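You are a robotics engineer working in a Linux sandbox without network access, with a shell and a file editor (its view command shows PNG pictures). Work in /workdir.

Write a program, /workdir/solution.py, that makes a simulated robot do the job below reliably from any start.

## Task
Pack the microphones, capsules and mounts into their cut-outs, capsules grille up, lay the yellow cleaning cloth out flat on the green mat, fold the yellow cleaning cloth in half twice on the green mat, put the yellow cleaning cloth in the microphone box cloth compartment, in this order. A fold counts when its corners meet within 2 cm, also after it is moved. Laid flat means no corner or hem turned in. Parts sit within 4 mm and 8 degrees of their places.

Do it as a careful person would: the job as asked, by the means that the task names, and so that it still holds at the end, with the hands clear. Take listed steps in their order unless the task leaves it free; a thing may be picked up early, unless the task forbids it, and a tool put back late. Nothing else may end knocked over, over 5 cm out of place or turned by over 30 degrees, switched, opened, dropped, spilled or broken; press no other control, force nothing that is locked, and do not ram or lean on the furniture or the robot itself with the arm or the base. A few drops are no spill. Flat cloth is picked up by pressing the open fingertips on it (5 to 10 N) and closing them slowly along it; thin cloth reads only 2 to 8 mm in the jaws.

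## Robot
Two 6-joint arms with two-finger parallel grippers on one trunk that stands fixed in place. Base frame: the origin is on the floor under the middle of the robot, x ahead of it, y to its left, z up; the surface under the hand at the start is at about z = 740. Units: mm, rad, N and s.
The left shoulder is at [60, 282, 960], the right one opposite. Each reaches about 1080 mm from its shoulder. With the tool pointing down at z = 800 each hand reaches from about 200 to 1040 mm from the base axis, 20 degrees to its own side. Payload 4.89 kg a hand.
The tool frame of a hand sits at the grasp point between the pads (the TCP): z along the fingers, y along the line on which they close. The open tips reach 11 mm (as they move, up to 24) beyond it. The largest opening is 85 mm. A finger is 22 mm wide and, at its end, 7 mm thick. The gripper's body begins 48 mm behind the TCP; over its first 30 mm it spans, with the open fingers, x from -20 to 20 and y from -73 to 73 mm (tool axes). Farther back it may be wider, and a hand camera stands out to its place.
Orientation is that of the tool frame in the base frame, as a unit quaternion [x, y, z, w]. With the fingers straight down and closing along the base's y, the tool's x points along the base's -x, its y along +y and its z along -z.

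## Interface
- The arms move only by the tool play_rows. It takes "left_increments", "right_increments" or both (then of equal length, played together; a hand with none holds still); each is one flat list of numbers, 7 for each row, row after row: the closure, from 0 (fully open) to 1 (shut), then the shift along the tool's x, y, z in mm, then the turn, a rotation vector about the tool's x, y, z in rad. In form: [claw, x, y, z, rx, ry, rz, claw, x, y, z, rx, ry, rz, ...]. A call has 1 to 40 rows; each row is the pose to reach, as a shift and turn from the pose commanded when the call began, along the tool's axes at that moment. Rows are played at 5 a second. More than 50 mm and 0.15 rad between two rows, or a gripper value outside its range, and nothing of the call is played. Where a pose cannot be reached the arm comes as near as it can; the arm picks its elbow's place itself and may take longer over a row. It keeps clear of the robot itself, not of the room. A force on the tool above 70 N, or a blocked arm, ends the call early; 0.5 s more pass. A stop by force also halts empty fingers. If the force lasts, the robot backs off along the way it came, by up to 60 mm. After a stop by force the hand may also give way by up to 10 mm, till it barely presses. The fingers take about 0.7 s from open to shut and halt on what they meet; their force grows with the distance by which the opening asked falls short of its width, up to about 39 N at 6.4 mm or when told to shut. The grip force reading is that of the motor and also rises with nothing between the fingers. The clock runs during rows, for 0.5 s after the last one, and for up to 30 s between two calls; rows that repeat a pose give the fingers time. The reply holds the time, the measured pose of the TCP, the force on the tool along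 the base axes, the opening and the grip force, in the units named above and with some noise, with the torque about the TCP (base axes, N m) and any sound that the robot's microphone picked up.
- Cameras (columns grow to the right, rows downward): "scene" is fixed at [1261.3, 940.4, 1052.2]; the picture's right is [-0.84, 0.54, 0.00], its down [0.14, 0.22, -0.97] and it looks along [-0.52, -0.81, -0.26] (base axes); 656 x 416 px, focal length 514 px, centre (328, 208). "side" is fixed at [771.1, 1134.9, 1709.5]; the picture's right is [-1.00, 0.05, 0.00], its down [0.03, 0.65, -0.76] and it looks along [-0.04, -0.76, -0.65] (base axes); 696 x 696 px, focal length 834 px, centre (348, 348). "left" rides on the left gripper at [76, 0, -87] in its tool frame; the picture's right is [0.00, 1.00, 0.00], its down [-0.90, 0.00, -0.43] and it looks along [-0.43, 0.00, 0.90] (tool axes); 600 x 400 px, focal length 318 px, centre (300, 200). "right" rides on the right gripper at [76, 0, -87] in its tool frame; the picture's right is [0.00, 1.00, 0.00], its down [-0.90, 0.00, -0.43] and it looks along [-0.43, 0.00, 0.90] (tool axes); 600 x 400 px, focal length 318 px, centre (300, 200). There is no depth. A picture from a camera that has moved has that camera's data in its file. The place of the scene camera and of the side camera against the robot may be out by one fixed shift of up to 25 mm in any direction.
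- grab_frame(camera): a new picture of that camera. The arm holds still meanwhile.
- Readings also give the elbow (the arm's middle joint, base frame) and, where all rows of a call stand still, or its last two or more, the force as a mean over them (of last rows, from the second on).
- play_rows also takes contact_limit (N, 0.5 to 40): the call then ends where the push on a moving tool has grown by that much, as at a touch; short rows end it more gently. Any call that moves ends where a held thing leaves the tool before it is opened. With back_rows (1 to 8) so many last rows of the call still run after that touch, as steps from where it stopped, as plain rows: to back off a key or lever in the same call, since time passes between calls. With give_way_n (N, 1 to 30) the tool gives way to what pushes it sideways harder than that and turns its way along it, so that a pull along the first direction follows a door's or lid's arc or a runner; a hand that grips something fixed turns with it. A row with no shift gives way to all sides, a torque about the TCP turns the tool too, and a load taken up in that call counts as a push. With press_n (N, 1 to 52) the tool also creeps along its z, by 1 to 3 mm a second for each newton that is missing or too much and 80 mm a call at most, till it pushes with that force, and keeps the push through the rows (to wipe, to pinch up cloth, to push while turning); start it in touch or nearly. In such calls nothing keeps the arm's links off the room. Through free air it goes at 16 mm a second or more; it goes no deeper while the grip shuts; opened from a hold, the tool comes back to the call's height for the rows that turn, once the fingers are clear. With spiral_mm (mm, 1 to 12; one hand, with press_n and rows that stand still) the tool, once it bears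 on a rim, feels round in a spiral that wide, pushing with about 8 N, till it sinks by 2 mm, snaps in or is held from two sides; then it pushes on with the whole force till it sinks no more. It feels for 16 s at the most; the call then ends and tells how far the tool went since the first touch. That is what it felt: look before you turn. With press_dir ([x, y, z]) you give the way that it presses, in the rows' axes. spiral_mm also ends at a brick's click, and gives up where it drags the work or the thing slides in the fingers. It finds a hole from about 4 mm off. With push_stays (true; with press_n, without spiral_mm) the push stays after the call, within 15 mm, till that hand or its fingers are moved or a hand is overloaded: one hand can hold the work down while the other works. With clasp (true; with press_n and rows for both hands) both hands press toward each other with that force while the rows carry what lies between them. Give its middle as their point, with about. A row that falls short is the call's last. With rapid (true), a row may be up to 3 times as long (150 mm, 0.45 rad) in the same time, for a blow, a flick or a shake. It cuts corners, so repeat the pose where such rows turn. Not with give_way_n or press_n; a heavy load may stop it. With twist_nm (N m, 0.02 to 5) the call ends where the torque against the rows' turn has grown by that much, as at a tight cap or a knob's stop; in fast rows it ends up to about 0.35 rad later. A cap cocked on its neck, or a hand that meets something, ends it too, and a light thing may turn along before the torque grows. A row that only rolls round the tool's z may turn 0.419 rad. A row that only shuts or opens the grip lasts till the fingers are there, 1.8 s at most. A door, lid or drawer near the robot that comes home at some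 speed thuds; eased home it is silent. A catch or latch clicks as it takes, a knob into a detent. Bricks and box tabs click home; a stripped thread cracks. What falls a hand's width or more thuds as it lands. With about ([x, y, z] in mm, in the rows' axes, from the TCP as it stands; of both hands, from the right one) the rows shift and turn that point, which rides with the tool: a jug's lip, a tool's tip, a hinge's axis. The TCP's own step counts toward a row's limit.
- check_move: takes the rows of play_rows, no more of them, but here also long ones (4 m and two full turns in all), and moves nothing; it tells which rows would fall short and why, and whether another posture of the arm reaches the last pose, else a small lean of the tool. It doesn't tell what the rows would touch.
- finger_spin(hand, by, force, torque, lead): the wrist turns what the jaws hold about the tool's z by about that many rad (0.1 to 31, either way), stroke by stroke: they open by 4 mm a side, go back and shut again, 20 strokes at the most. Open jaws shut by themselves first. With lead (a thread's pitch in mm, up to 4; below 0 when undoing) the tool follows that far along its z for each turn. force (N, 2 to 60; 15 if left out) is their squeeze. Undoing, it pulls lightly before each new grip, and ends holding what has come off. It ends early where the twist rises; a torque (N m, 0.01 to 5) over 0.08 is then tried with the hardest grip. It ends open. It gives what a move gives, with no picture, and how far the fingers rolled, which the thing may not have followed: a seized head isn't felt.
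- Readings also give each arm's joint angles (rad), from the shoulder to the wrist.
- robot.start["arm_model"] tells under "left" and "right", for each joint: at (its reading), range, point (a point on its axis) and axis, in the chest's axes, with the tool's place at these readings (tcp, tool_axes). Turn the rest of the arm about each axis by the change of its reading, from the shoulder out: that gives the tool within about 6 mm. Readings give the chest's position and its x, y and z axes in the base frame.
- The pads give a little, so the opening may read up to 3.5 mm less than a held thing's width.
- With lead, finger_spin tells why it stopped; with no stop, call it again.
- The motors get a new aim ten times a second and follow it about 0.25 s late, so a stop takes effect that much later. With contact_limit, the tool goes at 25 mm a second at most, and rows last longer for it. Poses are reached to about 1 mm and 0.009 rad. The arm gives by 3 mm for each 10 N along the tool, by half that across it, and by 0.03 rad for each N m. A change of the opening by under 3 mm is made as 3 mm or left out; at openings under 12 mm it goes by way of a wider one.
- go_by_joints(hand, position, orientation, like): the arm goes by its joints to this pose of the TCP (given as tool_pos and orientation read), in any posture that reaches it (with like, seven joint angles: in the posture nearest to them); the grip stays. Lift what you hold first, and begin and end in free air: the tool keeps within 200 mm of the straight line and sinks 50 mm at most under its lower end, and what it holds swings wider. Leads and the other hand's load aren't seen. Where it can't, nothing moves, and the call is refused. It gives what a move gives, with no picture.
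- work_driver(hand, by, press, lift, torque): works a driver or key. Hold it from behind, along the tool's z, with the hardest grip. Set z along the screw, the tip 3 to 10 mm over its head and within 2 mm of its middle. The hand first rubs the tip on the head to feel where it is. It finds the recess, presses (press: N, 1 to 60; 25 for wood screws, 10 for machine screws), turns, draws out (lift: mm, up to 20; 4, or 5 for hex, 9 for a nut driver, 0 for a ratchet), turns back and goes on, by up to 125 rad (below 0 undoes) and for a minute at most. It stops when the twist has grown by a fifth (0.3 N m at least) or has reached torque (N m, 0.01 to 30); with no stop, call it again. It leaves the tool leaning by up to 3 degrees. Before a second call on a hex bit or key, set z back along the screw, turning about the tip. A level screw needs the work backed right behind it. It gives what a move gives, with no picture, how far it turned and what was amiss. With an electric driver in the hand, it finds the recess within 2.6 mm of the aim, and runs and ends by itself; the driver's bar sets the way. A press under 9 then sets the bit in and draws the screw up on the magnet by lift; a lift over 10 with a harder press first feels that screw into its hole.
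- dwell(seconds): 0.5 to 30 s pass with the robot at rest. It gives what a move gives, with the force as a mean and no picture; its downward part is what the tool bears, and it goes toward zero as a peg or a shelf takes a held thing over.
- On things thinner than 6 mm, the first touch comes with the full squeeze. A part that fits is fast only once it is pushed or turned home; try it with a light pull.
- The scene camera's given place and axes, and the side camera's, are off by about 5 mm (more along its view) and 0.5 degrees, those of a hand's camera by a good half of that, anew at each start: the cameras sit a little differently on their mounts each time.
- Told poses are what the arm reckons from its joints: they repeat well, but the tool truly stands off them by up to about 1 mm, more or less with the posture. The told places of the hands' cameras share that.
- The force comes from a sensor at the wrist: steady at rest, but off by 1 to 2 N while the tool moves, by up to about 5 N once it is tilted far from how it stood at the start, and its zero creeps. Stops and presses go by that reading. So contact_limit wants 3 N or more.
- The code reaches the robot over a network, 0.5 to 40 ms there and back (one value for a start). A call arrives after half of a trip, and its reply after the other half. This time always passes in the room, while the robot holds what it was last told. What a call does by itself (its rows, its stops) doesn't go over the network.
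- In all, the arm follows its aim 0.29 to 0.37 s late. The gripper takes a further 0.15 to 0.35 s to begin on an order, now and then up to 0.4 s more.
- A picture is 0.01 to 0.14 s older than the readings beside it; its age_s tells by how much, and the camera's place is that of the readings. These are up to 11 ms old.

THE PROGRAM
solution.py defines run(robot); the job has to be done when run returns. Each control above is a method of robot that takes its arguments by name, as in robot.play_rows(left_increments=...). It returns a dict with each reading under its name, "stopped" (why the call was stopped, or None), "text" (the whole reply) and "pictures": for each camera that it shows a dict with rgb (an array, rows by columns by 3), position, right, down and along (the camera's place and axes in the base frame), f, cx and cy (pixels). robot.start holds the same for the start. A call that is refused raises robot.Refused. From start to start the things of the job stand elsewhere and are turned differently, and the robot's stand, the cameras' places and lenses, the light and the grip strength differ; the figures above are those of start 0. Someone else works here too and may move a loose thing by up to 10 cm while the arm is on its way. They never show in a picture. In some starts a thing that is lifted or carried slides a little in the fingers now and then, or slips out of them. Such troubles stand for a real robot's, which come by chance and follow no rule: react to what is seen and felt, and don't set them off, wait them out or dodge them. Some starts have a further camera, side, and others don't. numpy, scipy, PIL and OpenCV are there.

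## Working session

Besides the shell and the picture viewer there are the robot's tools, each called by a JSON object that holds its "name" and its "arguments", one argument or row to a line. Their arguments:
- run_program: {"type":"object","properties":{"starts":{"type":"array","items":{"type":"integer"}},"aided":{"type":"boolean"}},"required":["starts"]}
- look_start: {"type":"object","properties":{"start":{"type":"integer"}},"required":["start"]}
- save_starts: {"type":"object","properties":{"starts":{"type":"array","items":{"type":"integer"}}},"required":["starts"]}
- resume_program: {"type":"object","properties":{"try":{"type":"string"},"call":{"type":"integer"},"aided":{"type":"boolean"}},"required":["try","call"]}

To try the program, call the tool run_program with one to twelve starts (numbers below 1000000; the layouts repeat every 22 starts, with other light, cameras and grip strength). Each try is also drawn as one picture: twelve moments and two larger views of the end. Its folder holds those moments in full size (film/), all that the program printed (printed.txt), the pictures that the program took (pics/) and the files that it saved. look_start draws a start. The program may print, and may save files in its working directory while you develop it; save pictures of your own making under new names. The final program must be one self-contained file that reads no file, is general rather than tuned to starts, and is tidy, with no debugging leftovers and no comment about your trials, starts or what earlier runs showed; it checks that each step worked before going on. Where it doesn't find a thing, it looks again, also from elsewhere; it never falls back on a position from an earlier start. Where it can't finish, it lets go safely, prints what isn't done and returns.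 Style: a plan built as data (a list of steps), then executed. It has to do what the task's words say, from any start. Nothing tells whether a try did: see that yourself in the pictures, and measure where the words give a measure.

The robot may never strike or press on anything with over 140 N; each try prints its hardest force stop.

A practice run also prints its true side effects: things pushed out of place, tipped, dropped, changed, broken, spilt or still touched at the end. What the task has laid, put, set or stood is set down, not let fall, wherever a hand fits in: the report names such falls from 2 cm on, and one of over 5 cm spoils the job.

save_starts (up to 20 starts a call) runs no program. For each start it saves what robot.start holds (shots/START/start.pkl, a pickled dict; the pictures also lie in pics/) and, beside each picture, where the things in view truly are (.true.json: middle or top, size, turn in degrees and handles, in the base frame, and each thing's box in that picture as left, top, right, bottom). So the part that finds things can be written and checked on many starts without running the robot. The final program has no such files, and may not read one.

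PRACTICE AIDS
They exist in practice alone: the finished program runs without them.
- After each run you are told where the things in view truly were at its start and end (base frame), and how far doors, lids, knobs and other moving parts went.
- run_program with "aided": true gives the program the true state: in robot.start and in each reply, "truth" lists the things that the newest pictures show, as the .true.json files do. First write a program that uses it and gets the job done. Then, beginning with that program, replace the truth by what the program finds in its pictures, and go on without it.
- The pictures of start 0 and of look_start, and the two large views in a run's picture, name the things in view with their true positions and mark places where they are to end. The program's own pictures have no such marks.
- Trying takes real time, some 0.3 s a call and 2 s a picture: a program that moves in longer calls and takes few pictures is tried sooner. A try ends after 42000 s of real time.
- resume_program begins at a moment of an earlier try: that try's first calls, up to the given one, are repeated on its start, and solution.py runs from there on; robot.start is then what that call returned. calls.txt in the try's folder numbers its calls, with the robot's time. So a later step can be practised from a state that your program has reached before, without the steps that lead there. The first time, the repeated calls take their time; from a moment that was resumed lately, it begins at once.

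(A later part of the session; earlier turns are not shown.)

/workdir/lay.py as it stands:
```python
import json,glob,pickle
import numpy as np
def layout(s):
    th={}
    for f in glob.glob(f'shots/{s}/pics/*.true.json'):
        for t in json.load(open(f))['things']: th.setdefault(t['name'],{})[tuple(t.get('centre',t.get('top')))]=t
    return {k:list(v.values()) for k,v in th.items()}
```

{"name": "run_program", "arguments": {
  "starts": [101,212,323,434,545,656,767,878,989,1100,1211,1322],
  "aided": true
}}

```text
start 101: the program ran to its end; ended at 198 s after 128 calls; force stops 0; side effects: none; picture: runs/033_start101/film.png
truly, at the start (base frame, mm): microphone box middle [672.0, 49.0, 754.0], turned 48.0 degrees; pencil microphone middle [611.0, 70.0, 758.0], turned 142.0 degrees; microphone capsule middle [680.0, 146.0, 762.0], turned -132.0 degrees; swivel mount middle [630.0, 13.0, 764.0], turned 134.0 degrees; pencil microphone middle [574.0, 112.0, 758.0], turned 135.0 degrees; microphone capsule middle [637.0, 184.0, 762.0], turned -132.0 degrees; swivel mount middle [686.0, 77.0, 764.0], turned 141.0 degrees; yellow cleaning cloth middle [1011.0, 580.0, 756.0], its own corners [[988.0, 459.0, 741.0], [1006.0, 558.0, 741.0], [1023.0, 698.0, 743.0], [950.0, 531.0, 742.0]], 27% lying open; green mat top [845.0, 350.0, 740.0], turned -135.0 degrees; microphone box cloth compartment top [625.0, 91.0, 748.0], turned 48.0 degrees; blue jack lead middle [543.0, -189.0, 743.0]; red jack lead middle [592.0, -140.0, 743.0]; blue jack plug middle [637.0, -258.0, 747.0], turned -135.0 degrees; red jack plug middle [661.0, -234.0, 747.0], turned -135.0 degrees; blue jack plug middle [612.0, -284.0, 747.0], turned -135.0 degrees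; red jack plug middle [687.0, -209.0, 747.0], turned -135.0 degrees
truly, at the end (base frame, mm): microphone box middle [672.0, 49.0, 754.0], turned 48.0 degrees; pencil microphone middle [737.0, -69.0, 759.0], turned 138.0 degrees; microphone capsule middle [798.0, 0.0, 762.0], turned -131.0 degrees; swivel mount middle [787.0, 70.0, 764.0], turned 49.0 degrees; pencil microphone middle [700.0, -36.0, 759.0], turned 138.0 degrees; microphone capsule middle [762.0, 32.0, 762.0], turned -130.0 degrees; swivel mount middle [831.0, 29.0, 764.0], turned 49.0 degrees; yellow cleaning cloth middle [1011.0, 580.0, 756.0], its own corners [[988.0, 459.0, 741.0], [1006.0, 558.0, 741.0], [1023.0, 698.0, 743.0], [950.0, 531.0, 742.0]], 27% lying open; green mat top [845.0, 350.0, 740.0], turned -135.0 degrees; microphone box cloth compartment top [625.0, 91.0, 748.0], turned 48.0 degrees; red jack lead middle [592.0, -140.0, 743.0]; red jack plug middle [687.0, -209.0, 747.0], turned -135.0 degrees; blue jack lead middle [543.0, -189.0, 743.0]; red jack plug middle [661.0, -234.0, 747.0], turned -135.0 degrees; blue jack plug middle [612.0, -284.0, 747.0], turned -135.0 degrees; blue jack plug middle [637.0, -258.0, 747.0], turned -135.0 degrees
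done 197.8

start 212: the program ran to its end; ended at 199 s after 124 calls; force stops 0; side effects: none; picture: runs/033_start212/film.png
truly, at the start (base frame, mm): microphone box middle [689.0, 93.0, 754.0], turned 164.0 degrees; pencil microphone middle [697.0, 29.0, 758.0], turned -102.0 degrees; microphone capsule middle [599.0, 58.0, 762.0], turned -16.0 degrees; swivel mount middle [740.0, 71.0, 764.0], turned -110.0 degrees; pencil microphone middle [676.0, -22.0, 758.0], turned -109.0 degrees; microphone capsule middle [583.0, 2.0, 762.0], turned -16.0 degrees; swivel mount middle [658.0, 94.0, 764.0], turned -103.0 degrees; yellow cleaning cloth middle [1041.0, 549.0, 761.0], its own corners [[1015.0, 438.0, 741.0], [1036.0, 535.0, 741.0], [1056.0, 679.0, 742.0], [1008.0, 466.0, 779.0]], 20% lying open; green mat top [845.0, 279.0, 740.0], turned -135.0 degrees; microphone box cloth compartment top [672.0, 33.0, 748.0], turned 164.0 degrees; red jack plug middle [661.0, -305.0, 747.0], turned -135.0 degrees; red jack plug middle [687.0, -279.0, 747.0], turned -135.0 degrees; blue jack plug middle [637.0, -329.0, 747.0], turned -135.0 degrees; blue jack plug middle [612.0, -354.0, 747.0], turned -135.0 degrees; red jack lead middle [592.0, -211.0, 743.0]; blue jack lead middle [543.0, -260.0, 743.0]
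truly, at the end (base frame, mm): microphone box middle [689.0, 93.0, 754.0], turned 164.0 degrees; pencil microphone middle [768.0, 204.0, 759.0], turned -106.0 degrees; microphone capsule middle [679.0, 230.0, 762.0], turned 13.0 degrees; swivel mount middle [620.0, 188.0, 764.0], turned -16.0 degrees; pencil microphone middle [754.0, 157.0, 759.0], turned -106.0 degrees; microphone capsule middle [666.0, 180.0, 762.0], turned 14.0 degrees; swivel mount middle [637.0, 246.0, 764.0], turned -15.0 degrees; yellow cleaning cloth middle [1041.0, 549.0, 761.0], its own corners [[1015.0, 438.0, 741.0], [1036.0, 535.0, 741.0], [1056.0, 679.0, 742.0], [1008.0, 466.0, 779.0]], 20% lying open; green mat top [845.0, 279.0, 740.0], turned -135.0 degrees; microphone box cloth compartment top [672.0, 33.0, 748.0], turned 164.0 degrees; blue jack lead middle [543.0, -260.0, 743.0]; blue jack plug middle [612.0, -354.0, 747.0], turned -135.0 degrees; blue jack plug middle [637.0, -329.0, 747.0], turned -135.0 degrees; red jack lead middle [592.0, -211.0, 743.0]; red jack plug middle [661.0, -305.0, 747.0], turned -135.0 degrees; red jack plug middle [687.0, -279.0, 747.0], turned -135.0 degrees
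done 198.8

start 323: the program ran to its end; ended at 274 s after 167 calls; force stops 0; side effects: none; picture: runs/033_start323/film.png
truly, at the start (base frame, mm): microphone box middle [493.0, -83.0, 754.0], turned 63.0 degrees; pencil microphone middle [428.0, -77.0, 758.0], turned 157.0 degrees; microphone capsule middle [478.0, 13.0, 762.0], turned -117.0 degrees; swivel mount middle [461.0, -128.0, 764.0], turned 149.0 degrees; pencil microphone middle [383.0, -46.0, 758.0], turned 150.0 degrees; microphone capsule middle [426.0, 40.0, 762.0], turned -117.0 degrees; swivel mount middle [500.0, -52.0, 764.0], turned 156.0 degrees; yellow cleaning cloth middle [384.0, 493.0, 759.0], its own corners [[451.0, 400.0, 741.0], [400.0, 480.0, 740.0], [359.0, 604.0, 744.0], [359.0, 414.0, 743.0]], 26% lying open; green mat top [400.0, 195.0, 740.0], turned -90.0 degrees; microphone box cloth compartment top [437.0, -54.0, 748.0], turned 63.0 degrees; blue jack lead middle [568.0, -400.0, 743.0]; red jack lead middle [568.0, -330.0, 743.0]; blue jack plug middle [683.0, -382.0, 747.0], turned -90.0 degrees; red jack plug middle [683.0, -348.0, 747.0], turned -90.0 degrees; blue jack plug middle [683.0, -418.0, 747.0], turned -90.0 degrees; red jack plug middle [683.0, -312.0, 747.0], turned -90.0 degrees
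truly, at the end (base frame, mm): microphone box middle [493.0, -83.0, 754.0], turned 63.0 degrees; pencil microphone middle [587.0, -182.0, 759.0], turned 153.0 degrees; microphone capsule middle [629.0, -101.0, 762.0], turned -118.0 degrees; swivel mount middle [601.0, -36.0, 764.0], turned -118.0 degrees; pencil microphone middle [543.0, -159.0, 758.0], turned -27.0 degrees; microphone capsule middle [584.0, -78.0, 762.0], turned -117.0 degrees; swivel mount middle [654.0, -62.0, 764.0], turned -117.0 degrees; yellow cleaning cloth middle [384.0, 493.0, 759.0], its own corners [[451.0, 400.0, 741.0], [400.0, 480.0, 740.0], [359.0, 604.0, 744.0], [359.0, 414.0, 743.0]], 26% lying open; green mat top [400.0, 195.0, 740.0], turned -90.0 degrees; microphone box cloth compartment top [437.0, -54.0, 748.0], turned 63.0 degrees; red jack lead middle [568.0, -330.0, 743.0]; blue jack lead middle [568.0, -400.0, 743.0]; red jack plug middle [683.0, -312.0, 747.0], turned -90.0 degrees; red jack plug middle [683.0, -348.0, 747.0], turned -90.0 degrees; blue jack plug middle [683.0, -382.0, 747.0], turned -90.0 degrees; blue jack plug middle [683.0, -418.0, 747.0], turned -90.0 degrees
done 274.2

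start 434: the program ran to its end; ended at 173 s after 110 calls; force stops 0; side effects: none; picture: runs/033_start434/film.png
truly, at the start (base frame, mm): microphone box middle [693.0, 41.0, 754.0], turned 42.0 degrees; pencil microphone middle [634.0, 68.0, 758.0], turned 136.0 degrees; microphone capsule middle [711.0, 136.0, 762.0], turned -138.0 degrees; swivel mount middle [647.0, 10.0, 764.0], turned 128.0 degrees; pencil microphone middle [602.0, 114.0, 758.0], turned 129.0 degrees; microphone capsule middle [672.0, 179.0, 762.0], turned -138.0 degrees; swivel mount middle [709.0, 67.0, 764.0], turned 135.0 degrees; yellow cleaning cloth middle [1038.0, 513.0, 758.0], its own corners [[1013.0, 401.0, 741.0], [1032.0, 494.0, 741.0], [1055.0, 653.0, 741.0], [994.0, 442.0, 759.0]], 26% lying open; green mat top [845.0, 279.0, 740.0], turned -135.0 degrees; microphone box cloth compartment top [650.0, 87.0, 748.0], turned 42.0 degrees; blue jack plug middle [612.0, -354.0, 747.0], turned -135.0 degrees; blue jack plug middle [637.0, -329.0, 747.0], turned -135.0 degrees; red jack plug middle [661.0, -305.0, 747.0], turned -135.0 degrees; blue jack lead middle [543.0, -260.0, 743.0]; red jack plug middle [687.0, -279.0, 747.0], turned -135.0 degrees; red jack lead middle [592.0, -211.0, 743.0]
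truly, at the end (base frame, mm): microphone box middle [693.0, 41.0, 754.0], turned 42.0 degrees; pencil microphone middle [745.0, -83.0, 758.0], turned 132.0 degrees; microphone capsule middle [813.0, -22.0, 762.0], turned -138.0 degrees; swivel mount middle [810.0, 48.0, 764.0], turned 42.0 degrees; pencil microphone middle [711.0, -46.0, 759.0], turned -48.0 degrees; microphone capsule middle [779.0, 14.0, 762.0], turned -138.0 degrees; swivel mount middle [850.0, 4.0, 764.0], turned 43.0 degrees; yellow cleaning cloth middle [1038.0, 513.0, 758.0], its own corners [[1013.0, 401.0, 741.0], [1032.0, 494.0, 741.0], [1055.0, 653.0, 741.0], [994.0, 442.0, 759.0]], 26% lying open; green mat top [845.0, 279.0, 740.0], turned -135.0 degrees; microphone box cloth compartment top [650.0, 87.0, 748.0], turned 42.0 degrees; blue jack lead middle [543.0, -260.0, 743.0]; blue jack plug middle [612.0, -354.0, 747.0], turned -135.0 degrees; red jack lead middle [592.0, -211.0, 743.0]; blue jack plug middle [637.0, -329.0, 747.0], turned -135.0 degrees; red jack plug middle [687.0, -279.0, 747.0], turned -135.0 degrees; red jack plug middle [661.0, -305.0, 747.0], turned -135.0 degrees
done 172.6

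start 545: the program ran to its end; ended at 199 s after 122 calls; force stops 0; side effects: none; picture: runs/033_start545/film.png
truly, at the start (base frame, mm): microphone box middle [646.0, 187.0, 754.0], turned -50.0 degrees; pencil microphone middle [675.0, 245.0, 758.0], turned 44.0 degrees; microphone capsule middle [740.0, 165.0, 762.0], turned 130.0 degrees; swivel mount middle [616.0, 234.0, 764.0], turned 36.0 degrees; pencil microphone middle [722.0, 275.0, 758.0], turned 37.0 degrees; microphone capsule middle [785.0, 203.0, 762.0], turned 130.0 degrees; swivel mount middle [671.0, 169.0, 764.0], turned 43.0 degrees; yellow cleaning cloth middle [1027.0, 601.0, 758.0], its own corners [[1016.0, 486.0, 741.0], [1027.0, 575.0, 741.0], [1042.0, 712.0, 745.0], [973.0, 564.0, 741.0]], 27% lying open; green mat top [845.0, 279.0, 740.0], turned -135.0 degrees; microphone box cloth compartment top [694.0, 228.0, 748.0], turned -50.0 degrees; red jack lead middle [592.0, -211.0, 743.0]; blue jack lead middle [543.0, -260.0, 743.0]; red jack plug middle [687.0, -279.0, 747.0], turned -135.0 degrees; red jack plug middle [661.0, -305.0, 747.0], turned -135.0 degrees; blue jack plug middle [637.0, -329.0, 747.0], turned -135.0 degrees; blue jack plug middle [612.0, -354.0, 747.0], turned -135.0 degrees
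truly, at the end (base frame, mm): microphone box middle [646.0, 187.0, 754.0], turned -50.0 degrees; pencil microphone middle [520.0, 140.0, 759.0], turned -140.0 degrees; microphone capsule middle [578.0, 69.0, 762.0], turned 130.0 degrees; swivel mount middle [649.0, 71.0, 764.0], turned -50.0 degrees; pencil microphone middle [557.0, 171.0, 758.0], turned 40.0 degrees; microphone capsule middle [616.0, 102.0, 762.0], turned 130.0 degrees; swivel mount middle [603.0, 32.0, 764.0], turned -50.0 degrees; yellow cleaning cloth middle [1027.0, 601.0, 758.0], its own corners [[1016.0, 486.0, 741.0], [1027.0, 575.0, 741.0], [1042.0, 712.0, 745.0], [973.0, 564.0, 741.0]], 27% lying open; green mat top [845.0, 279.0, 740.0], turned -135.0 degrees; microphone box cloth compartment top [694.0, 228.0, 748.0], turned -50.0 degrees; blue jack lead middle [543.0, -260.0, 743.0]; blue jack plug middle [612.0, -354.0, 747.0], turned -135.0 degrees; blue jack plug middle [637.0, -329.0, 747.0], turned -135.0 degrees; red jack lead middle [592.0, -211.0, 743.0]; red jack plug middle [661.0, -305.0, 747.0], turned -135.0 degrees; red jack plug middle [687.0, -279.0, 747.0], turned -135.0 degrees
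done 198.9

start 656: the program ran to its end; ended at 214 s after 123 calls; force stops 0; side effects: none; picture: runs/033_start656/film.png
truly, at the start (base frame, mm): microphone box middle [706.0, 7.0, 754.0], turned -137.0 degrees; pencil microphone middle [765.0, -20.0, 758.0], turned -43.0 degrees; microphone capsule middle [688.0, -88.0, 762.0], turned 43.0 degrees; swivel mount middle [752.0, 39.0, 764.0], turned -51.0 degrees; pencil microphone middle [797.0, -65.0, 758.0], turned -50.0 degrees; microphone capsule middle [727.0, -131.0, 762.0], turned 43.0 degrees; swivel mount middle [689.0, -19.0, 764.0], turned -44.0 degrees; yellow cleaning cloth middle [1020.0, 576.0, 759.0], its own corners [[992.0, 458.0, 741.0], [1022.0, 558.0, 741.0], [1013.0, 700.0, 741.0], [962.0, 521.0, 741.0]], 26% lying open; green mat top [845.0, 350.0, 740.0], turned -135.0 degrees; microphone box cloth compartment top [749.0, -39.0, 748.0], turned -137.0 degrees; blue jack plug middle [612.0, -284.0, 747.0], turned -135.0 degrees; blue jack plug middle [637.0, -258.0, 747.0], turned -135.0 degrees; red jack plug middle [661.0, -234.0, 747.0], turned -135.0 degrees; blue jack lead middle [543.0, -189.0, 743.0]; red jack plug middle [687.0, -209.0, 747.0], turned -135.0 degrees; red jack lead middle [592.0, -140.0, 743.0]
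truly, at the end (base frame, mm): microphone box middle [706.0, 7.0, 754.0], turned -137.0 degrees; pencil microphone middle [652.0, 131.0, 759.0], turned -47.0 degrees; microphone capsule middle [586.0, 70.0, 762.0], turned 44.0 degrees; swivel mount middle [590.0, -1.0, 764.0], turned -137.0 degrees; pencil microphone middle [687.0, 95.0, 758.0], turned -47.0 degrees; microphone capsule middle [619.0, 33.0, 762.0], turned 44.0 degrees; swivel mount middle [550.0, 44.0, 764.0], turned -137.0 degrees; yellow cleaning cloth middle [1020.0, 576.0, 759.0], its own corners [[992.0, 458.0, 741.0], [1022.0, 558.0, 741.0], [1013.0, 700.0, 741.0], [962.0, 521.0, 741.0]], 26% lying open; green mat top [845.0, 350.0, 740.0], turned -135.0 degrees; microphone box cloth compartment top [749.0, -39.0, 748.0], turned -137.0 degrees; red jack lead middle [592.0, -140.0, 743.0]; red jack plug middle [687.0, -209.0, 747.0], turned -135.0 degrees; red jack plug middle [661.0, -234.0, 747.0], turned -135.0 degrees; blue jack lead middle [543.0, -189.0, 743.0]; blue jack plug middle [637.0, -258.0, 747.0], turned -135.0 degrees; blue jack plug middle [612.0, -284.0, 747.0], turned -135.0 degrees
done 213.8

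start 767: the program ran to its end; ended at 230 s after 142 calls; force stops 0; side effects: none; picture: runs/033_start767/film.png
truly, at the start (base frame, mm): microphone box middle [715.0, 102.0, 754.0], turned 112.0 degrees; pencil microphone middle [669.0, 57.0, 758.0], turned -154.0 degrees; microphone capsule middle [633.0, 153.0, 762.0], turned -68.0 degrees; swivel mount middle [728.0, 48.0, 764.0], turned -162.0 degrees; pencil microphone middle [615.0, 43.0, 758.0], turned -161.0 degrees; microphone capsule middle [579.0, 132.0, 762.0], turned -68.0 degrees; swivel mount middle [697.0, 127.0, 764.0], turned -155.0 degrees; yellow cleaning cloth middle [1006.0, 617.0, 759.0], its own corners [[992.0, 506.0, 741.0], [1009.0, 606.0, 740.0], [1013.0, 722.0, 742.0], [986.0, 538.0, 763.0]], 25% lying open; green mat top [845.0, 350.0, 740.0], turned -135.0 degrees; microphone box cloth compartment top [657.0, 79.0, 748.0], turned 112.0 degrees; blue jack plug middle [637.0, -258.0, 747.0], turned -135.0 degrees; red jack plug middle [661.0, -234.0, 747.0], turned -135.0 degrees; blue jack plug middle [612.0, -284.0, 747.0], turned -135.0 degrees; red jack plug middle [687.0, -209.0, 747.0], turned -135.0 degrees; blue jack lead middle [543.0, -189.0, 743.0]; red jack lead middle [592.0, -140.0, 743.0]
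truly, at the end (base frame, mm): microphone box middle [715.0, 102.0, 754.0], turned 112.0 degrees; pencil microphone middle [851.0, 108.0, 759.0], turned -159.0 degrees; microphone capsule middle [817.0, 192.0, 762.0], turned -63.0 degrees; swivel mount middle [750.0, 214.0, 764.0], turned -69.0 degrees; pencil microphone middle [805.0, 89.0, 758.0], turned -158.0 degrees; microphone capsule middle [771.0, 175.0, 762.0], turned -62.0 degrees; swivel mount middle [806.0, 236.0, 764.0], turned -68.0 degrees; yellow cleaning cloth middle [1006.0, 617.0, 759.0], its own corners [[992.0, 506.0, 741.0], [1009.0, 606.0, 740.0], [1013.0, 722.0, 742.0], [986.0, 538.0, 763.0]], 25% lying open; green mat top [845.0, 350.0, 740.0], turned -135.0 degrees; microphone box cloth compartment top [657.0, 79.0, 748.0], turned 112.0 degrees; red jack lead middle [592.0, -140.0, 743.0]; red jack plug middle [687.0, -209.0, 747.0], turned -135.0 degrees; blue jack plug middle [612.0, -284.0, 747.0], turned -135.0 degrees; red jack plug middle [661.0, -234.0, 747.0], turned -135.0 degrees; blue jack lead middle [543.0, -189.0, 743.0]; blue jack plug middle [637.0, -258.0, 747.0], turned -135.0 degrees
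done 230.3

start 878: the program ran to its end; ended at 219 s after 136 calls; force stops 0; side effects: none; picture: runs/033_start878/film.png
truly, at the start (base frame, mm): microphone box middle [693.0, -89.0, 754.0], turned 36.0 degrees; pencil microphone middle [637.0, -56.0, 758.0], turned 130.0 degrees; microphone capsule middle [721.0, 4.0, 762.0], turned -144.0 degrees; swivel mount middle [644.0, -116.0, 764.0], turned 122.0 degrees; pencil microphone middle [610.0, -7.0, 758.0], turned 123.0 degrees; microphone capsule middle [687.0, 50.0, 762.0], turned -144.0 degrees; swivel mount middle [712.0, -65.0, 764.0], turned 129.0 degrees; yellow cleaning cloth middle [1010.0, 423.0, 759.0], its own corners [[996.0, 308.0, 741.0], [1008.0, 403.0, 741.0], [1040.0, 543.0, 742.0], [948.0, 371.0, 741.0]], 25% lying open; green mat top [845.0, 208.0, 740.0], turned -135.0 degrees; microphone box cloth compartment top [655.0, -39.0, 748.0], turned 36.0 degrees; blue jack lead middle [543.0, -331.0, 743.0]; blue jack plug middle [637.0, -400.0, 747.0], turned -135.0 degrees; blue jack plug middle [612.0, -425.0, 747.0], turned -135.0 degrees; red jack plug middle [661.0, -376.0, 747.0], turned -135.0 degrees; red jack lead middle [592.0, -281.0, 743.0]; red jack plug middle [686.0, -350.0, 747.0], turned -135.0 degrees
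truly, at the end (base frame, mm): microphone box middle [693.0, -89.0, 754.0], turned 36.0 degrees; pencil microphone middle [733.0, -219.0, 758.0], turned 126.0 degrees; microphone capsule middle [806.0, -164.0, 762.0], turned -144.0 degrees; swivel mount middle [810.0, -93.0, 764.0], turned 37.0 degrees; pencil microphone middle [703.0, -178.0, 759.0], turned 127.0 degrees; microphone capsule middle [777.0, -124.0, 762.0], turned -142.0 degrees; swivel mount middle [844.0, -142.0, 764.0], turned 37.0 degrees; yellow cleaning cloth middle [1010.0, 423.0, 759.0], its own corners [[996.0, 308.0, 741.0], [1008.0, 403.0, 741.0], [1040.0, 543.0, 742.0], [948.0, 371.0, 741.0]], 25% lying open; green mat top [845.0, 208.0, 740.0], turned -135.0 degrees; microphone box cloth compartment top [655.0, -39.0, 748.0], turned 36.0 degrees; red jack lead middle [592.0, -281.0, 743.0]; red jack plug middle [686.0, -350.0, 747.0], turned -135.0 degrees; red jack plug middle [661.0, -376.0, 747.0], turned -135.0 degrees; blue jack lead middle [543.0, -331.0, 743.0]; blue jack plug middle [637.0, -400.0, 747.0], turned -135.0 degrees; blue jack plug middle [612.0, -425.0, 747.0], turned -135.0 degrees
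done 218.8

start 989: the program ran to its end; ended at 190 s after 118 calls; force stops 0; side effects: none; picture: runs/033_start989/film.png
truly, at the start (base frame, mm): microphone box middle [704.0, 50.0, 754.0], turned -168.0 degrees; pencil microphone middle [740.0, -4.0, 758.0], turned -74.0 degrees; microphone capsule middle [639.0, -23.0, 762.0], turned 12.0 degrees; swivel mount middle [759.0, 53.0, 764.0], turned -82.0 degrees; pencil microphone middle [745.0, -59.0, 758.0], turned -81.0 degrees; microphone capsule middle [651.0, -79.0, 762.0], turned 12.0 degrees; swivel mount middle [676.0, 36.0, 764.0], turned -75.0 degrees; yellow cleaning cloth middle [1043.0, 539.0, 758.0], its own corners [[1024.0, 431.0, 741.0], [1033.0, 511.0, 741.0], [1089.0, 642.0, 741.0], [959.0, 508.0, 741.0]], 27% lying open; green mat top [845.0, 279.0, 740.0], turned -135.0 degrees; microphone box cloth compartment top [716.0, -12.0, 748.0], turned -168.0 degrees; red jack lead middle [592.0, -211.0, 743.0]; blue jack lead middle [543.0, -260.0, 743.0]; red jack plug middle [661.0, -305.0, 747.0], turned -135.0 degrees; blue jack plug middle [637.0, -329.0, 747.0], turned -135.0 degrees; red jack plug middle [687.0, -279.0, 747.0], turned -135.0 degrees; blue jack plug middle [612.0, -354.0, 747.0], turned -135.0 degrees
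truly, at the end (base frame, mm): microphone box middle [704.0, 50.0, 754.0], turned -168.0 degrees; pencil microphone middle [722.0, 185.0, 758.0], turned -78.0 degrees; microphone capsule middle [633.0, 166.0, 762.0], turned 41.0 degrees; swivel mount middle [600.0, 102.0, 764.0], turned -168.0 degrees; pencil microphone middle [732.0, 135.0, 758.0], turned -78.0 degrees; microphone capsule middle [643.0, 117.0, 762.0], turned 42.0 degrees; swivel mount middle [587.0, 162.0, 764.0], turned 12.0 degrees; yellow cleaning cloth middle [1043.0, 539.0, 758.0], its own corners [[1024.0, 431.0, 741.0], [1033.0, 511.0, 741.0], [1089.0, 642.0, 741.0], [959.0, 508.0, 741.0]], 27% lying open; green mat top [845.0, 279.0, 740.0], turned -135.0 degrees; microphone box cloth compartment top [716.0, -12.0, 748.0], turned -168.0 degrees; blue jack lead middle [543.0, -260.0, 743.0]; blue jack plug middle [612.0, -354.0, 747.0], turned -135.0 degrees; red jack lead middle [592.0, -211.0, 743.0]; blue jack plug middle [637.0, -329.0, 747.0], turned -135.0 degrees; red jack plug middle [687.0, -279.0, 747.0], turned -135.0 degrees; red jack plug middle [661.0, -305.0, 747.0], turned -135.0 degrees
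done 190.2

start 1100: the program ran to its end; ended at 249 s after 155 calls; force stops 0; side effects: none; picture: runs/033_start1100/film.png
truly, at the start (base frame, mm): microphone box middle [550.0, 82.0, 754.0], turned -49.0 degrees; pencil microphone middle [579.0, 140.0, 758.0], turned 45.0 degrees; microphone capsule middle [644.0, 61.0, 762.0], turned 131.0 degrees; swivel mount middle [520.0, 129.0, 764.0], turned 37.0 degrees; pencil microphone middle [625.0, 171.0, 758.0], turned 37.0 degrees; microphone capsule middle [689.0, 99.0, 762.0], turned 131.0 degrees; swivel mount middle [575.0, 65.0, 764.0], turned 44.0 degrees; yellow cleaning cloth middle [1033.0, 566.0, 756.0], its own corners [[1016.0, 436.0, 741.0], [1052.0, 540.0, 742.0], [1080.0, 675.0, 742.0], [948.0, 553.0, 742.0]], 31% lying open; green mat top [845.0, 279.0, 740.0], turned -135.0 degrees; microphone box cloth compartment top [598.0, 123.0, 748.0], turned -49.0 degrees; red jack plug middle [661.0, -305.0, 747.0], turned -135.0 degrees; red jack plug middle [687.0, -279.0, 747.0], turned -135.0 degrees; blue jack plug middle [637.0, -329.0, 747.0], turned -135.0 degrees; blue jack plug middle [612.0, -354.0, 747.0], turned -135.0 degrees; red jack lead middle [592.0, -211.0, 743.0]; blue jack lead middle [543.0, -260.0, 743.0]
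truly, at the end (base frame, mm): microphone box middle [549.0, 82.0, 754.0], turned -50.0 degrees; pencil microphone middle [422.0, 33.0, 759.0], turned -140.0 degrees; microphone capsule middle [482.0, -36.0, 762.0], turned 101.0 degrees; swivel mount middle [551.0, -35.0, 764.0], turned -50.0 degrees; pencil microphone middle [461.0, 65.0, 759.0], turned -140.0 degrees; microphone capsule middle [520.0, -3.0, 762.0], turned 131.0 degrees; swivel mount middle [506.0, -74.0, 764.0], turned -50.0 degrees; yellow cleaning cloth middle [1033.0, 566.0, 756.0], its own corners [[1016.0, 436.0, 741.0], [1052.0, 540.0, 742.0], [1080.0, 675.0, 742.0], [948.0, 553.0, 742.0]], 31% lying open; green mat top [845.0, 279.0, 740.0], turned -135.0 degrees; microphone box cloth compartment top [597.0, 123.0, 748.0], turned -50.0 degrees; red jack lead middle [592.0, -211.0, 743.0]; blue jack lead middle [543.0, -260.0, 743.0]; blue jack plug middle [612.0, -354.0, 747.0], turned -135.0 degrees; blue jack plug middle [637.0, -329.0, 747.0], turned -135.0 degrees; red jack plug middle [661.0, -305.0, 747.0], turned -135.0 degrees; red jack plug middle [687.0, -279.0, 747.0], turned -135.0 degrees
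done 249.3

start 1211: the program ran to its end; ended at 271 s after 173 calls; force stops 0; side effects: none; picture: runs/033_start1211/film.png
truly, at the start (base frame, mm): microphone box middle [725.0, 58.0, 754.0], turned -124.0 degrees; pencil microphone middle [788.0, 46.0, 758.0], turned -30.0 degrees; microphone capsule middle [730.0, -39.0, 762.0], turned 56.0 degrees; swivel mount middle [762.0, 100.0, 764.0], turned -38.0 degrees; pencil microphone middle [830.0, 9.0, 758.0], turned -37.0 degrees; microphone capsule middle [778.0, -71.0, 762.0], turned 56.0 degrees; swivel mount middle [715.0, 29.0, 764.0], turned -31.0 degrees; yellow cleaning cloth middle [1033.0, 603.0, 757.0], its own corners [[1017.0, 489.0, 741.0], [1040.0, 585.0, 740.0], [1072.0, 719.0, 743.0], [953.0, 560.0, 742.0]], 29% lying open; green mat top [845.0, 350.0, 740.0], turned -135.0 degrees; microphone box cloth compartment top [777.0, 23.0, 748.0], turned -124.0 degrees; blue jack lead middle [543.0, -189.0, 743.0]; red jack lead middle [592.0, -140.0, 743.0]; blue jack plug middle [612.0, -284.0, 747.0], turned -135.0 degrees; blue jack plug middle [637.0, -258.0, 747.0], turned -135.0 degrees; red jack plug middle [661.0, -234.0, 747.0], turned -135.0 degrees; red jack plug middle [687.0, -209.0, 747.0], turned -135.0 degrees
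truly, at the end (base frame, mm): microphone box middle [725.0, 58.0, 754.0], turned -124.0 degrees; pencil microphone middle [644.0, 166.0, 759.0], turned 146.0 degrees; microphone capsule middle [593.0, 91.0, 762.0], turned 58.0 degrees; swivel mount middle [613.0, 24.0, 764.0], turned -124.0 degrees; pencil microphone middle [684.0, 139.0, 758.0], turned -34.0 degrees; microphone capsule middle [635.0, 63.0, 762.0], turned 54.0 degrees; swivel mount middle [564.0, 56.0, 764.0], turned -124.0 degrees; yellow cleaning cloth middle [1033.0, 603.0, 757.0], its own corners [[1017.0, 489.0, 741.0], [1040.0, 585.0, 740.0], [1072.0, 719.0, 743.0], [953.0, 560.0, 742.0]], 29% lying open; green mat top [845.0, 350.0, 740.0], turned -135.0 degrees; microphone box cloth compartment top [777.0, 23.0, 748.0], turned -124.0 degrees; red jack lead middle [592.0, -140.0, 743.0]; red jack plug middle [687.0, -209.0, 747.0], turned -135.0 degrees; blue jack plug middle [612.0, -284.0, 747.0], turned -135.0 degrees; blue jack lead middle [543.0, -189.0, 743.0]; red jack plug middle [661.0, -234.0, 747.0], turned -135.0 degrees; blue jack plug middle [637.0, -258.0, 747.0], turned -135.0 degrees
done 271.3

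start 1322: the program ran to its end; ended at 229 s after 118 calls; force stops 0; side effects: none; picture: runs/033_start1322/film.png
truly, at the start (base frame, mm): microphone box middle [745.0, 128.0, 754.0], turned -112.0 degrees; pencil microphone middle [810.0, 128.0, 758.0], turned -18.0 degrees; microphone capsule middle [769.0, 34.0, 762.0], turned 68.0 degrees; swivel mount middle [773.0, 176.0, 764.0], turned -26.0 degrees; pencil microphone middle [858.0, 101.0, 758.0], turned -25.0 degrees; microphone capsule middle [823.0, 12.0, 762.0], turned 68.0 degrees; swivel mount middle [741.0, 97.0, 764.0], turned -19.0 degrees; yellow cleaning cloth middle [1011.0, 600.0, 756.0], its own corners [[995.0, 486.0, 741.0], [1006.0, 575.0, 741.0], [1025.0, 709.0, 745.0], [958.0, 554.0, 741.0]], 27% lying open; green mat top [845.0, 350.0, 740.0], turned -135.0 degrees; microphone box cloth compartment top [803.0, 104.0, 748.0], turned -112.0 degrees; blue jack lead middle [543.0, -189.0, 743.0]; red jack lead middle [592.0, -140.0, 743.0]; blue jack plug middle [612.0, -284.0, 747.0], turned -135.0 degrees; blue jack plug middle [637.0, -258.0, 747.0], turned -135.0 degrees; red jack plug middle [661.0, -234.0, 747.0], turned -135.0 degrees; red jack plug middle [687.0, -209.0, 747.0], turned -135.0 degrees
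truly, at the end (base frame, mm): microphone box middle [745.0, 128.0, 754.0], turned -112.0 degrees; pencil microphone middle [643.0, 218.0, 759.0], turned -22.0 degrees; microphone capsule middle [609.0, 133.0, 762.0], turned 64.0 degrees; swivel mount middle [642.0, 71.0, 764.0], turned -112.0 degrees; pencil microphone middle [690.0, 199.0, 759.0], turned 158.0 degrees; microphone capsule middle [656.0, 115.0, 762.0], turned 68.0 degrees; swivel mount middle [587.0, 94.0, 764.0], turned -112.0 degrees; yellow cleaning cloth middle [1011.0, 600.0, 756.0], its own corners [[995.0, 486.0, 741.0], [1006.0, 575.0, 741.0], [1025.0, 709.0, 745.0], [958.0, 554.0, 741.0]], 27% lying open; green mat top [845.0, 350.0, 740.0], turned -135.0 degrees; microphone box cloth compartment top [803.0, 104.0, 748.0], turned -112.0 degrees; red jack lead middle [592.0, -140.0, 743.0]; red jack plug middle [687.0, -209.0, 747.0], turned -135.0 degrees; blue jack plug middle [612.0, -284.0, 747.0], turned -135.0 degrees; blue jack lead middle [543.0, -189.0, 743.0]; blue jack plug middle [637.0, -258.0, 747.0], turned -135.0 degrees; red jack plug middle [661.0, -234.0, 747.0], turned -135.0 degrees
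done 228.6
```

```bash
cd /workdir; for d in runs/033_start*; do echo "$d: $(grep -cE '^grasp' $d/log.txt) grasps, $(grep -cE '^probe' $d/log.txt) probes, $(grep -E '^(lost|put back|early)' $d/log.txt | tr '\n' ';') $(grep -E '  #' $d/log.txt | grep -oE ' g[0-9.]+ .*[a-z]{3}.*' | grep -v ' r \[' | cut -c1-70 | sort | uniq -c | tr '\n' ';')"; done; ls runs/033_start101 | head -20; cat fake2.py; cat fake.py
```

```text
runs/033_start101: 6 grasps, 17 probes,        1  g20.3 stopped in row 8 (left hand): the force on the tool changed by ;      1  g20.4 stopped in row 6 (left hand): the force on the tool changed by ;      1  g20.4 stopped in row 7 (left hand): the force on the tool changed by ;      1  g20.6 stopped in row 6 (left hand): the force on the tool changed by ;      1  g20.7 stopped in row 6 (left hand): the force on the tool changed by ;      1  g20.7 stopped in row 7 (left hand): the force on the tool changed by ;      1  g20.8 stopped in row 6 (left hand): the force on the tool changed by ;      1  g20.8 stopped in row 7 (left hand): the force on the tool changed by ;      2  g21.0 stopped in row 5 (left hand): the force on the tool changed by ;      1  g21.0 stopped in row 6 (left hand): the force on the tool changed by ;
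runs/033_start1100: 7 grasps, 24 probes, put back;       1  g40.5 stopped in row 6 (left hand): the force on the tool changed by ;      3  g40.6 stopped in row 6 (left hand): the force on the tool changed by ;      1  g40.7 stopped in row 6 (left hand): the force on the tool changed by ;      1  g40.8 stopped in row 5 (left hand): the force on the tool changed by ;      3  g40.8 stopped in row 6 (left hand): the force on the tool changed by ;      1  g40.9 stopped in row 13 (left hand): the force on the tool changed by;      1  g40.9 stopped in row 4 (left hand): the force on the tool changed by ;      2  g40.9 stopped in row 6 (left hand): the force on the tool changed by ;      1  g40.9 stopped in row 7 (left hand): the force on the tool changed by ;      2  g41.0 stopped in row 6 (left hand): the force on the tool changed by ;      1  g41.0 stopped in row 8 (left hand): the force on the tool changed by ;      1  g41.1 stopped in row 11 (left hand): the force on the tool changed by;      1  g41.1 stopped in row 8 (left hand): the force on the tool changed by ;      1  g41.4 stopped in row 6 (left hand): the force on the tool changed by ;
runs/033_start1211: 7 grasps, 33 probes, put back;       1  g37.1 stopped in row 5 (left hand): the force on the tool changed by ;      1  g37.2 stopped in row 6 (left hand): the force on the tool changed by ;      1  g37.4 stopped in row 5 (left hand): the force on the tool changed by ;      1  g37.4 stopped in row 6 (left hand): the force on the tool changed by ;      1  g37.5 stopped in row 6 (left hand): the force on the tool changed by ;      2  g37.6 stopped in row 6 (left hand): the force on the tool changed by ;      1  g37.6 stopped in row 8 (left hand): the force on the tool changed by ;      3  g37.7 stopped in row 6 (left hand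): the force on the tool changed by ;      1  g37.7 stopped in row 7 (left hand): the force on the tool changed by ;      1  g37.8 stopped in row 5 (left hand): the force on the tool changed by ;      1  g37.9 stopped in row 5 (left hand): the force on the tool changed by ;      3  g37.9 stopped in row 6 (left hand): the force on the tool changed by ;      2  g38.0 stopped in row 5 (left hand): the force on the tool changed by ;      2  g38.0 stopped in row 6 (left hand): the force on the tool changed by ;      1  g38.1 stopped in row 6 (left hand): the force on the tool changed by ;      1  g38.2 stopped in row 5 (left hand): the force on the tool changed by ;      4  g38.2 stopped in row 6 (left hand): the force on the tool changed by ;
runs/033_start1322: 6 grasps, 8 probes,        1  g39.1 stopped in row 7 (left hand): the force on the tool changed by ;      1  g39.4 stopped in row 5 (left hand): the force on the tool changed by ;
runs/033_start212: 6 grasps, 13 probes,        2  g23.3 stopped in row 6 (left hand): the force on the tool changed by ;      1  g23.3 stopped in row 7 (left hand): the force on the tool changed by ;      1  g23.6 stopped in row 8 (left hand): the force on the tool changed by ;      1  g23.8 stopped in row 6 (left hand): the force on the tool changed by ;      1  g24.0 stopped in row 6 (left hand): the force on the tool changed by ;      1  g24.1 stopped in row 6 (left hand): the force on the tool changed by ;
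runs/033_start323: 8 grasps, 25 probes, lost it;early touch [ 0.9 -0.9 21.7];put back;       1  g19.8 stopped in row 4 (left hand): the held thing left the tool; the;      1  g24.3 stopped in row 3 (left hand): the force on the tool changed by ;      1  g24.5 stopped in row 5 (left hand): the force on the tool changed by ;      1  g24.5 stopped in row 6 (left hand): the force on the tool changed by ;      1  g24.6 stopped in row 4 (left hand): the force on the tool changed by ;      1  g24.6 stopped in row 5 (left hand): the force on the tool changed by ;      1  g24.6 stopped in row 6 (left hand): the force on the tool changed by ;      1  g24.6 stopped in row 7 (left hand): the force on the tool changed by ;      1  g24.7 stopped in row 12 (left hand): the force on the tool changed by;      1  g24.8 stopped in row 12 (left hand): the force on the tool changed by;      1  g24.8 stopped in row 13 (left hand): the force on the tool changed by;      1  g24.8 stopped in row 7 (left hand): the force on the tool changed by ;      1  g24.8 stopped in row 8 (left hand): the force on the tool changed by ;      1  g24.9 stopped in row 5 (left hand): the force on the tool changed by ;      2  g24.9 stopped in row 6 (left hand): the force on the tool changed by ;      1  g25.0 stopped in row 4 (left hand): the force on the tool changed by ;      2  g25.0 stopped in row 6 (left hand): the force on the tool changed by ;      1  g25.0 stopped in row 8 (left hand): the force on the tool changed by ;      3  g25.1 stopped in row 5 (left hand): the force on the tool changed by ;
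runs/033_start434: 6 grasps, 8 probes,        1  g24.5 stopped in row 8 (left hand): the force on the tool changed by ;      1  g25.1 stopped in row 6 (left hand): the force on the tool changed by ;
runs/033_start545: 6 grasps, 14 probes,        1  g24.6 stopped in row 6 (left hand): the force on the tool changed by ;      1  g24.7 stopped in row 6 (left hand): the force on the tool changed by ;      1  g24.8 stopped in row 6 (left hand): the force on the tool changed by ;      1  g24.8 stopped in row 7 (left hand): the force on the tool changed by ;      2  g25.1 stopped in row 6 (left hand): the force on the tool changed by ;      1  g25.2 stopped in row 8 (left hand): the force on the tool changed by ;      1  g25.3 stopped in row 6 (left hand): the force on the tool changed by ;
runs/033_start656: 7 grasps, 7 probes, put back;       1  g37.8 stopped in row 8 (left hand): the force on the tool changed by ;
runs/033_start767: 6 grasps, 24 probes,        1  g44.1 stopped in row 6 (left hand): the force on the tool changed by ;      1  g44.3 stopped in row 6 (left hand): the force on the tool changed by ;      1  g44.4 stopped in row 6 (left hand): the force on the tool changed by ;      1  g44.5 stopped in row 6 (left hand): the force on the tool changed by ;      2  g44.5 stopped in row 8 (left hand): the force on the tool changed by ;      1  g44.6 stopped in row 6 (left hand): the force on the tool changed by ;      1  g44.6 stopped in row 7 (left hand): the force on the tool changed by ;      2  g44.7 stopped in row 6 (left hand): the force on the tool changed by ;      3  g44.8 stopped in row 6 (left hand): the force on the tool changed by ;      3  g45.0 stopped in row 6 (left hand): the force on the tool changed by ;      1  g45.1 stopped in row 6 (left hand): the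 force on the tool changed by ;      1  g45.2 stopped in row 6 (left hand): the force on the tool changed by ;
runs/033_start878: 6 grasps, 16 probes,        1  g32.4 stopped in row 6 (right hand): the force on the tool changed by;      1  g32.6 stopped in row 8 (left hand): the force on the tool changed by ;      1  g32.7 stopped in row 6 (left hand): the force on the tool changed by ;      1  g32.7 stopped in row 6 (right hand): the force on the tool changed by;      1  g32.8 stopped in row 8 (right hand): the force on the tool changed by;      2  g32.9 stopped in row 6 (right hand): the force on the tool changed by;      1  g33.0 stopped in row 8 (right hand): the force on the tool changed by;      1  g33.2 stopped in row 6 (left hand): the force on the tool changed by ;      1  g33.2 stopped in row 6 (right hand): the force on the tool changed by;
runs/033_start989: 6 grasps, 10 probes,        1  g41.7 stopped in row 12 (left hand): the force on the tool changed by;      2  g41.9 stopped in row 6 (left hand): the force on the tool changed by ;      1  g42.0 stopped in row 6 (left hand): the force on the tool changed by ;      1  g42.2 stopped in row 8 (left hand): the force on the tool changed by ;
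calls.txt
film
film.png
log.txt
p001_left.pkl
p002_left.pkl
p003_left.pkl
p004_left.pkl
p005_left.pkl
p006_left.pkl
p007_left.pkl
p008_left.pkl
p009_left.pkl
p010_left.pkl
p011_left.pkl
p012_left.pkl
p013_left.pkl
p014_left.pkl
p015_left.pkl
p016_left.pkl
"""Dry run: kinematic robot, painted world (table, mat, box taken from truth, polygon cloth)."""
import sys,os,runpy,pickle,numpy as np,cv2,dv
from fake import Fake,Rot
from lay import layout
from t7 import matpose
class Fake2(Fake):
    def __init__(s,n):
        s.start=pickle.load(open(f'/workdir/shots/{n}/start.pkl','rb')); L=layout(n); s.T=[t for v in L.values() for t in v]; s.start['truth']=s.T; s.cur=dict(s.start); s.t=0
        s.mat=matpose(L); b=L['microphone box'][0]; s.box=np.r_[b['centre'][:2],np.radians(b['yaw'])]
        s.poly=np.array([(10,232),(-40,300),(-120,440),(-170,380),(-120,266)],float)
    def grab_frame(s,camera):
        p=dict(s.start['pictures'].get(camera,s.start['pictures']['scene']))
        if camera in('left','right'):
            A=Rot.from_quat(s.cur[camera+'_orientation']).as_matrix()
            p.update(position=s.cur[camera+'_tool_pos']+A@[76,0,-87],right=A[:,1],down=A@dv.unit([-.9,0,-.43]),along=A@dv.unit([-.43,0,.9]))
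            w=dv.on_level(p,np.dstack(np.meshgrid(np.arange(600),np.arange(400))),740.); q=dv.within(s.mat,w); x,y=q[...,0],q[...,1]
            im=np.zeros((400,600,3),np.uint8); im[:]=(90,30,30); im[(x>-220)&(x<610)&(y>-655)]=(200,160,115)
            im[(abs(x)<185)&(abs(y)<200)]=(70,115,85); im[(x>90)&(x<300)&(y>-625)&(y<-505)]=(150,20,20)
            im[dv.clearance(w,s.box,dv.BOX_HALF)<0]=(40,50,90)
            M=np.zeros((1200,1200),np.uint8); cv2.fillPoly(M,[(s.poly+600).round().astype(np.int32)],255)
            im[dv.sample(M,q[...,:2]+600)>127]=(225,180,60); p['rgb']=im
        return {'pictures':{camera:p},'truth':s.T,'stopped':None}
def square(x0,y0,a=295,b=295): return np.array([(x0,y0),(x0+a,y0),(x0+a,y0+b),(x0,y0+b)],float)
if __name__=='__main__':
  for n in sys.argv[1:]:
    f=Fake2(int(n)); os.makedirs('/tmp/f',exist_ok=True); os.chdir('/tmp/f'); os.environ['W']='4'
    src=open('/workdir/solution.py').read(); G={}; exec(compile(src,'/workdir/solution.py','exec'),G)
    J=G['Job2']
    def lb(j): j.box=f.box.copy()
    def cal(j,h): j.errors[h]=np.zeros(6)
    def insp(j,a=0): f.box=j.box; return j.look('left',j.box,340)
    J.locate_box=lb; J.calibrate=cal; J.inspect=insp; J.track_box=lambda j,p:True
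    see=J.see_cloth; k=[0]; x0=-110 if n=='15' else -183
    polys=[f.poly,np.array([(x0+150,-205),(x0+260,-60),(x0+200,190),(x0+60,30)],float),square(x0+5,-180,270,280),square(x0,-192,292,292)]
    def see2(j):
        if k[0]<4: f.poly=polys[k[0]]
        k[0]+=1; return see(j)
    J.see_cloth=see2; to=J.turn_over
    def to2(j,g,goals,layers,low=True):
        f.poly=square(x0,-192,146,292) if layers==1 else square(x0,-46 if low else -201,146,146); return to(j,g,goals,layers,low)
    J.turn_over=to2; J.holds=lambda j,h,l=1:j.arms[h].opening==0
    pr=f.play_rows
    def pr2(**kw):
        if kw.get('contact_limit')==3: kw['left_increments']=kw['left_increments'][:21]; return dict(pr(**kw),stopped='touch')
        return dict(pr(**kw),stopped=None)
    f.play_rows=pr2
    G['run'](f); print(n,'ok',round(f.t)); os.system('grep -E "^(parking|Trace|  File|[A-Za-z]*Error|Halt|fold|no |PINCH|CARRY|SEEN)" /tmp/f/log.txt | sed "s/PINCH 0//;s/([0-9.]*, /(/g;s/left/L/;s/right/R/" | tr -d "\'" | tr "\n" " "; echo'); os.chdir('/workdir')
"""Offline dry run with a kinematic fake robot whose pictures are warped from a real one: catches crashes and row limit violations."""
import sys,pickle,numpy as np,json,glob,os,runpy,cv2
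from scipy.spatial.transform import Rotation as Rot
from lay import layout
import dv
class Refused(Exception): pass
class Fake:
    Refused=Refused
    def __init__(s,n,src,z):
        s.start=pickle.load(open(f'/workdir/shots/{n}/start.pkl','rb')); s.T=[t for v in layout(n).values() for t in v]; s.start['truth']=s.T; s.cur=dict(s.start); s.t=0; s.src=dv.load(src); s.z=z
    def play_rows(s,**kw):
        r=dict(s.cur); r['pictures']={}
        for h in('left','right'):
            if h+'_increments' not in kw: continue
            a=np.array(kw[h+'_increments']).reshape(-1,7); assert len(a)<=40
            p=np.array(r[h+'_tool_pos']); R=Rot.from_quat(r[h+'_orientation'])
            z=np.vstack([np.zeros(7),a])
            assert np.linalg.norm(np.diff(z[:,1:4],axis=0),axis=1).max()<=50*(3 if kw.get('rapid') else 1),'step'
            q=Rot.from_rotvec(z[:,4:]); assert (q[:-1].inv()*q[1:]).magnitude().max()<=.15,'turn'
            r[h+'_tool_pos']=(p+R.apply(a[-1,1:4])).round(2).tolist(); r[h+'_orientation']=list((R*q[-1]).as_quat()); r[h+'_opening']=round(max(float(os.environ.get('W',16.5)),85*(1-a[-1,0])),1)
        s.t+=len(a)/5+.5; r['time']=round(s.t,1); s.cur=r; return r
    def grab_frame(s,camera):
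        p=dict(s.start['pictures'][camera])
        if camera in('left','right'):
            A=Rot.from_quat(s.cur[camera+'_orientation']).as_matrix()
            p.update(position=s.cur[camera+'_tool_pos']+A@[76,0,-87],right=A[:,1],down=A@dv.unit([-.9,0,-.43]),along=A@dv.unit([-.43,0,.9]))
            p['rgb']=dv.sample(s.src['rgb'],dv.project(s.src,dv.on_level(p,np.dstack(np.meshgrid(np.arange(600),np.arange(400))),s.z)))
        return {'pictures':{camera:p},'truth':s.T,'stopped':None}
if __name__=='__main__':
    f=Fake(int(sys.argv[1]),sys.argv[2],float(sys.argv[3])); os.makedirs('/tmp/f',exist_ok=True)
    os.chdir('/tmp/f'); runpy.run_path('/workdir/solution.py')['run'](f); print('ok',f.t)
```

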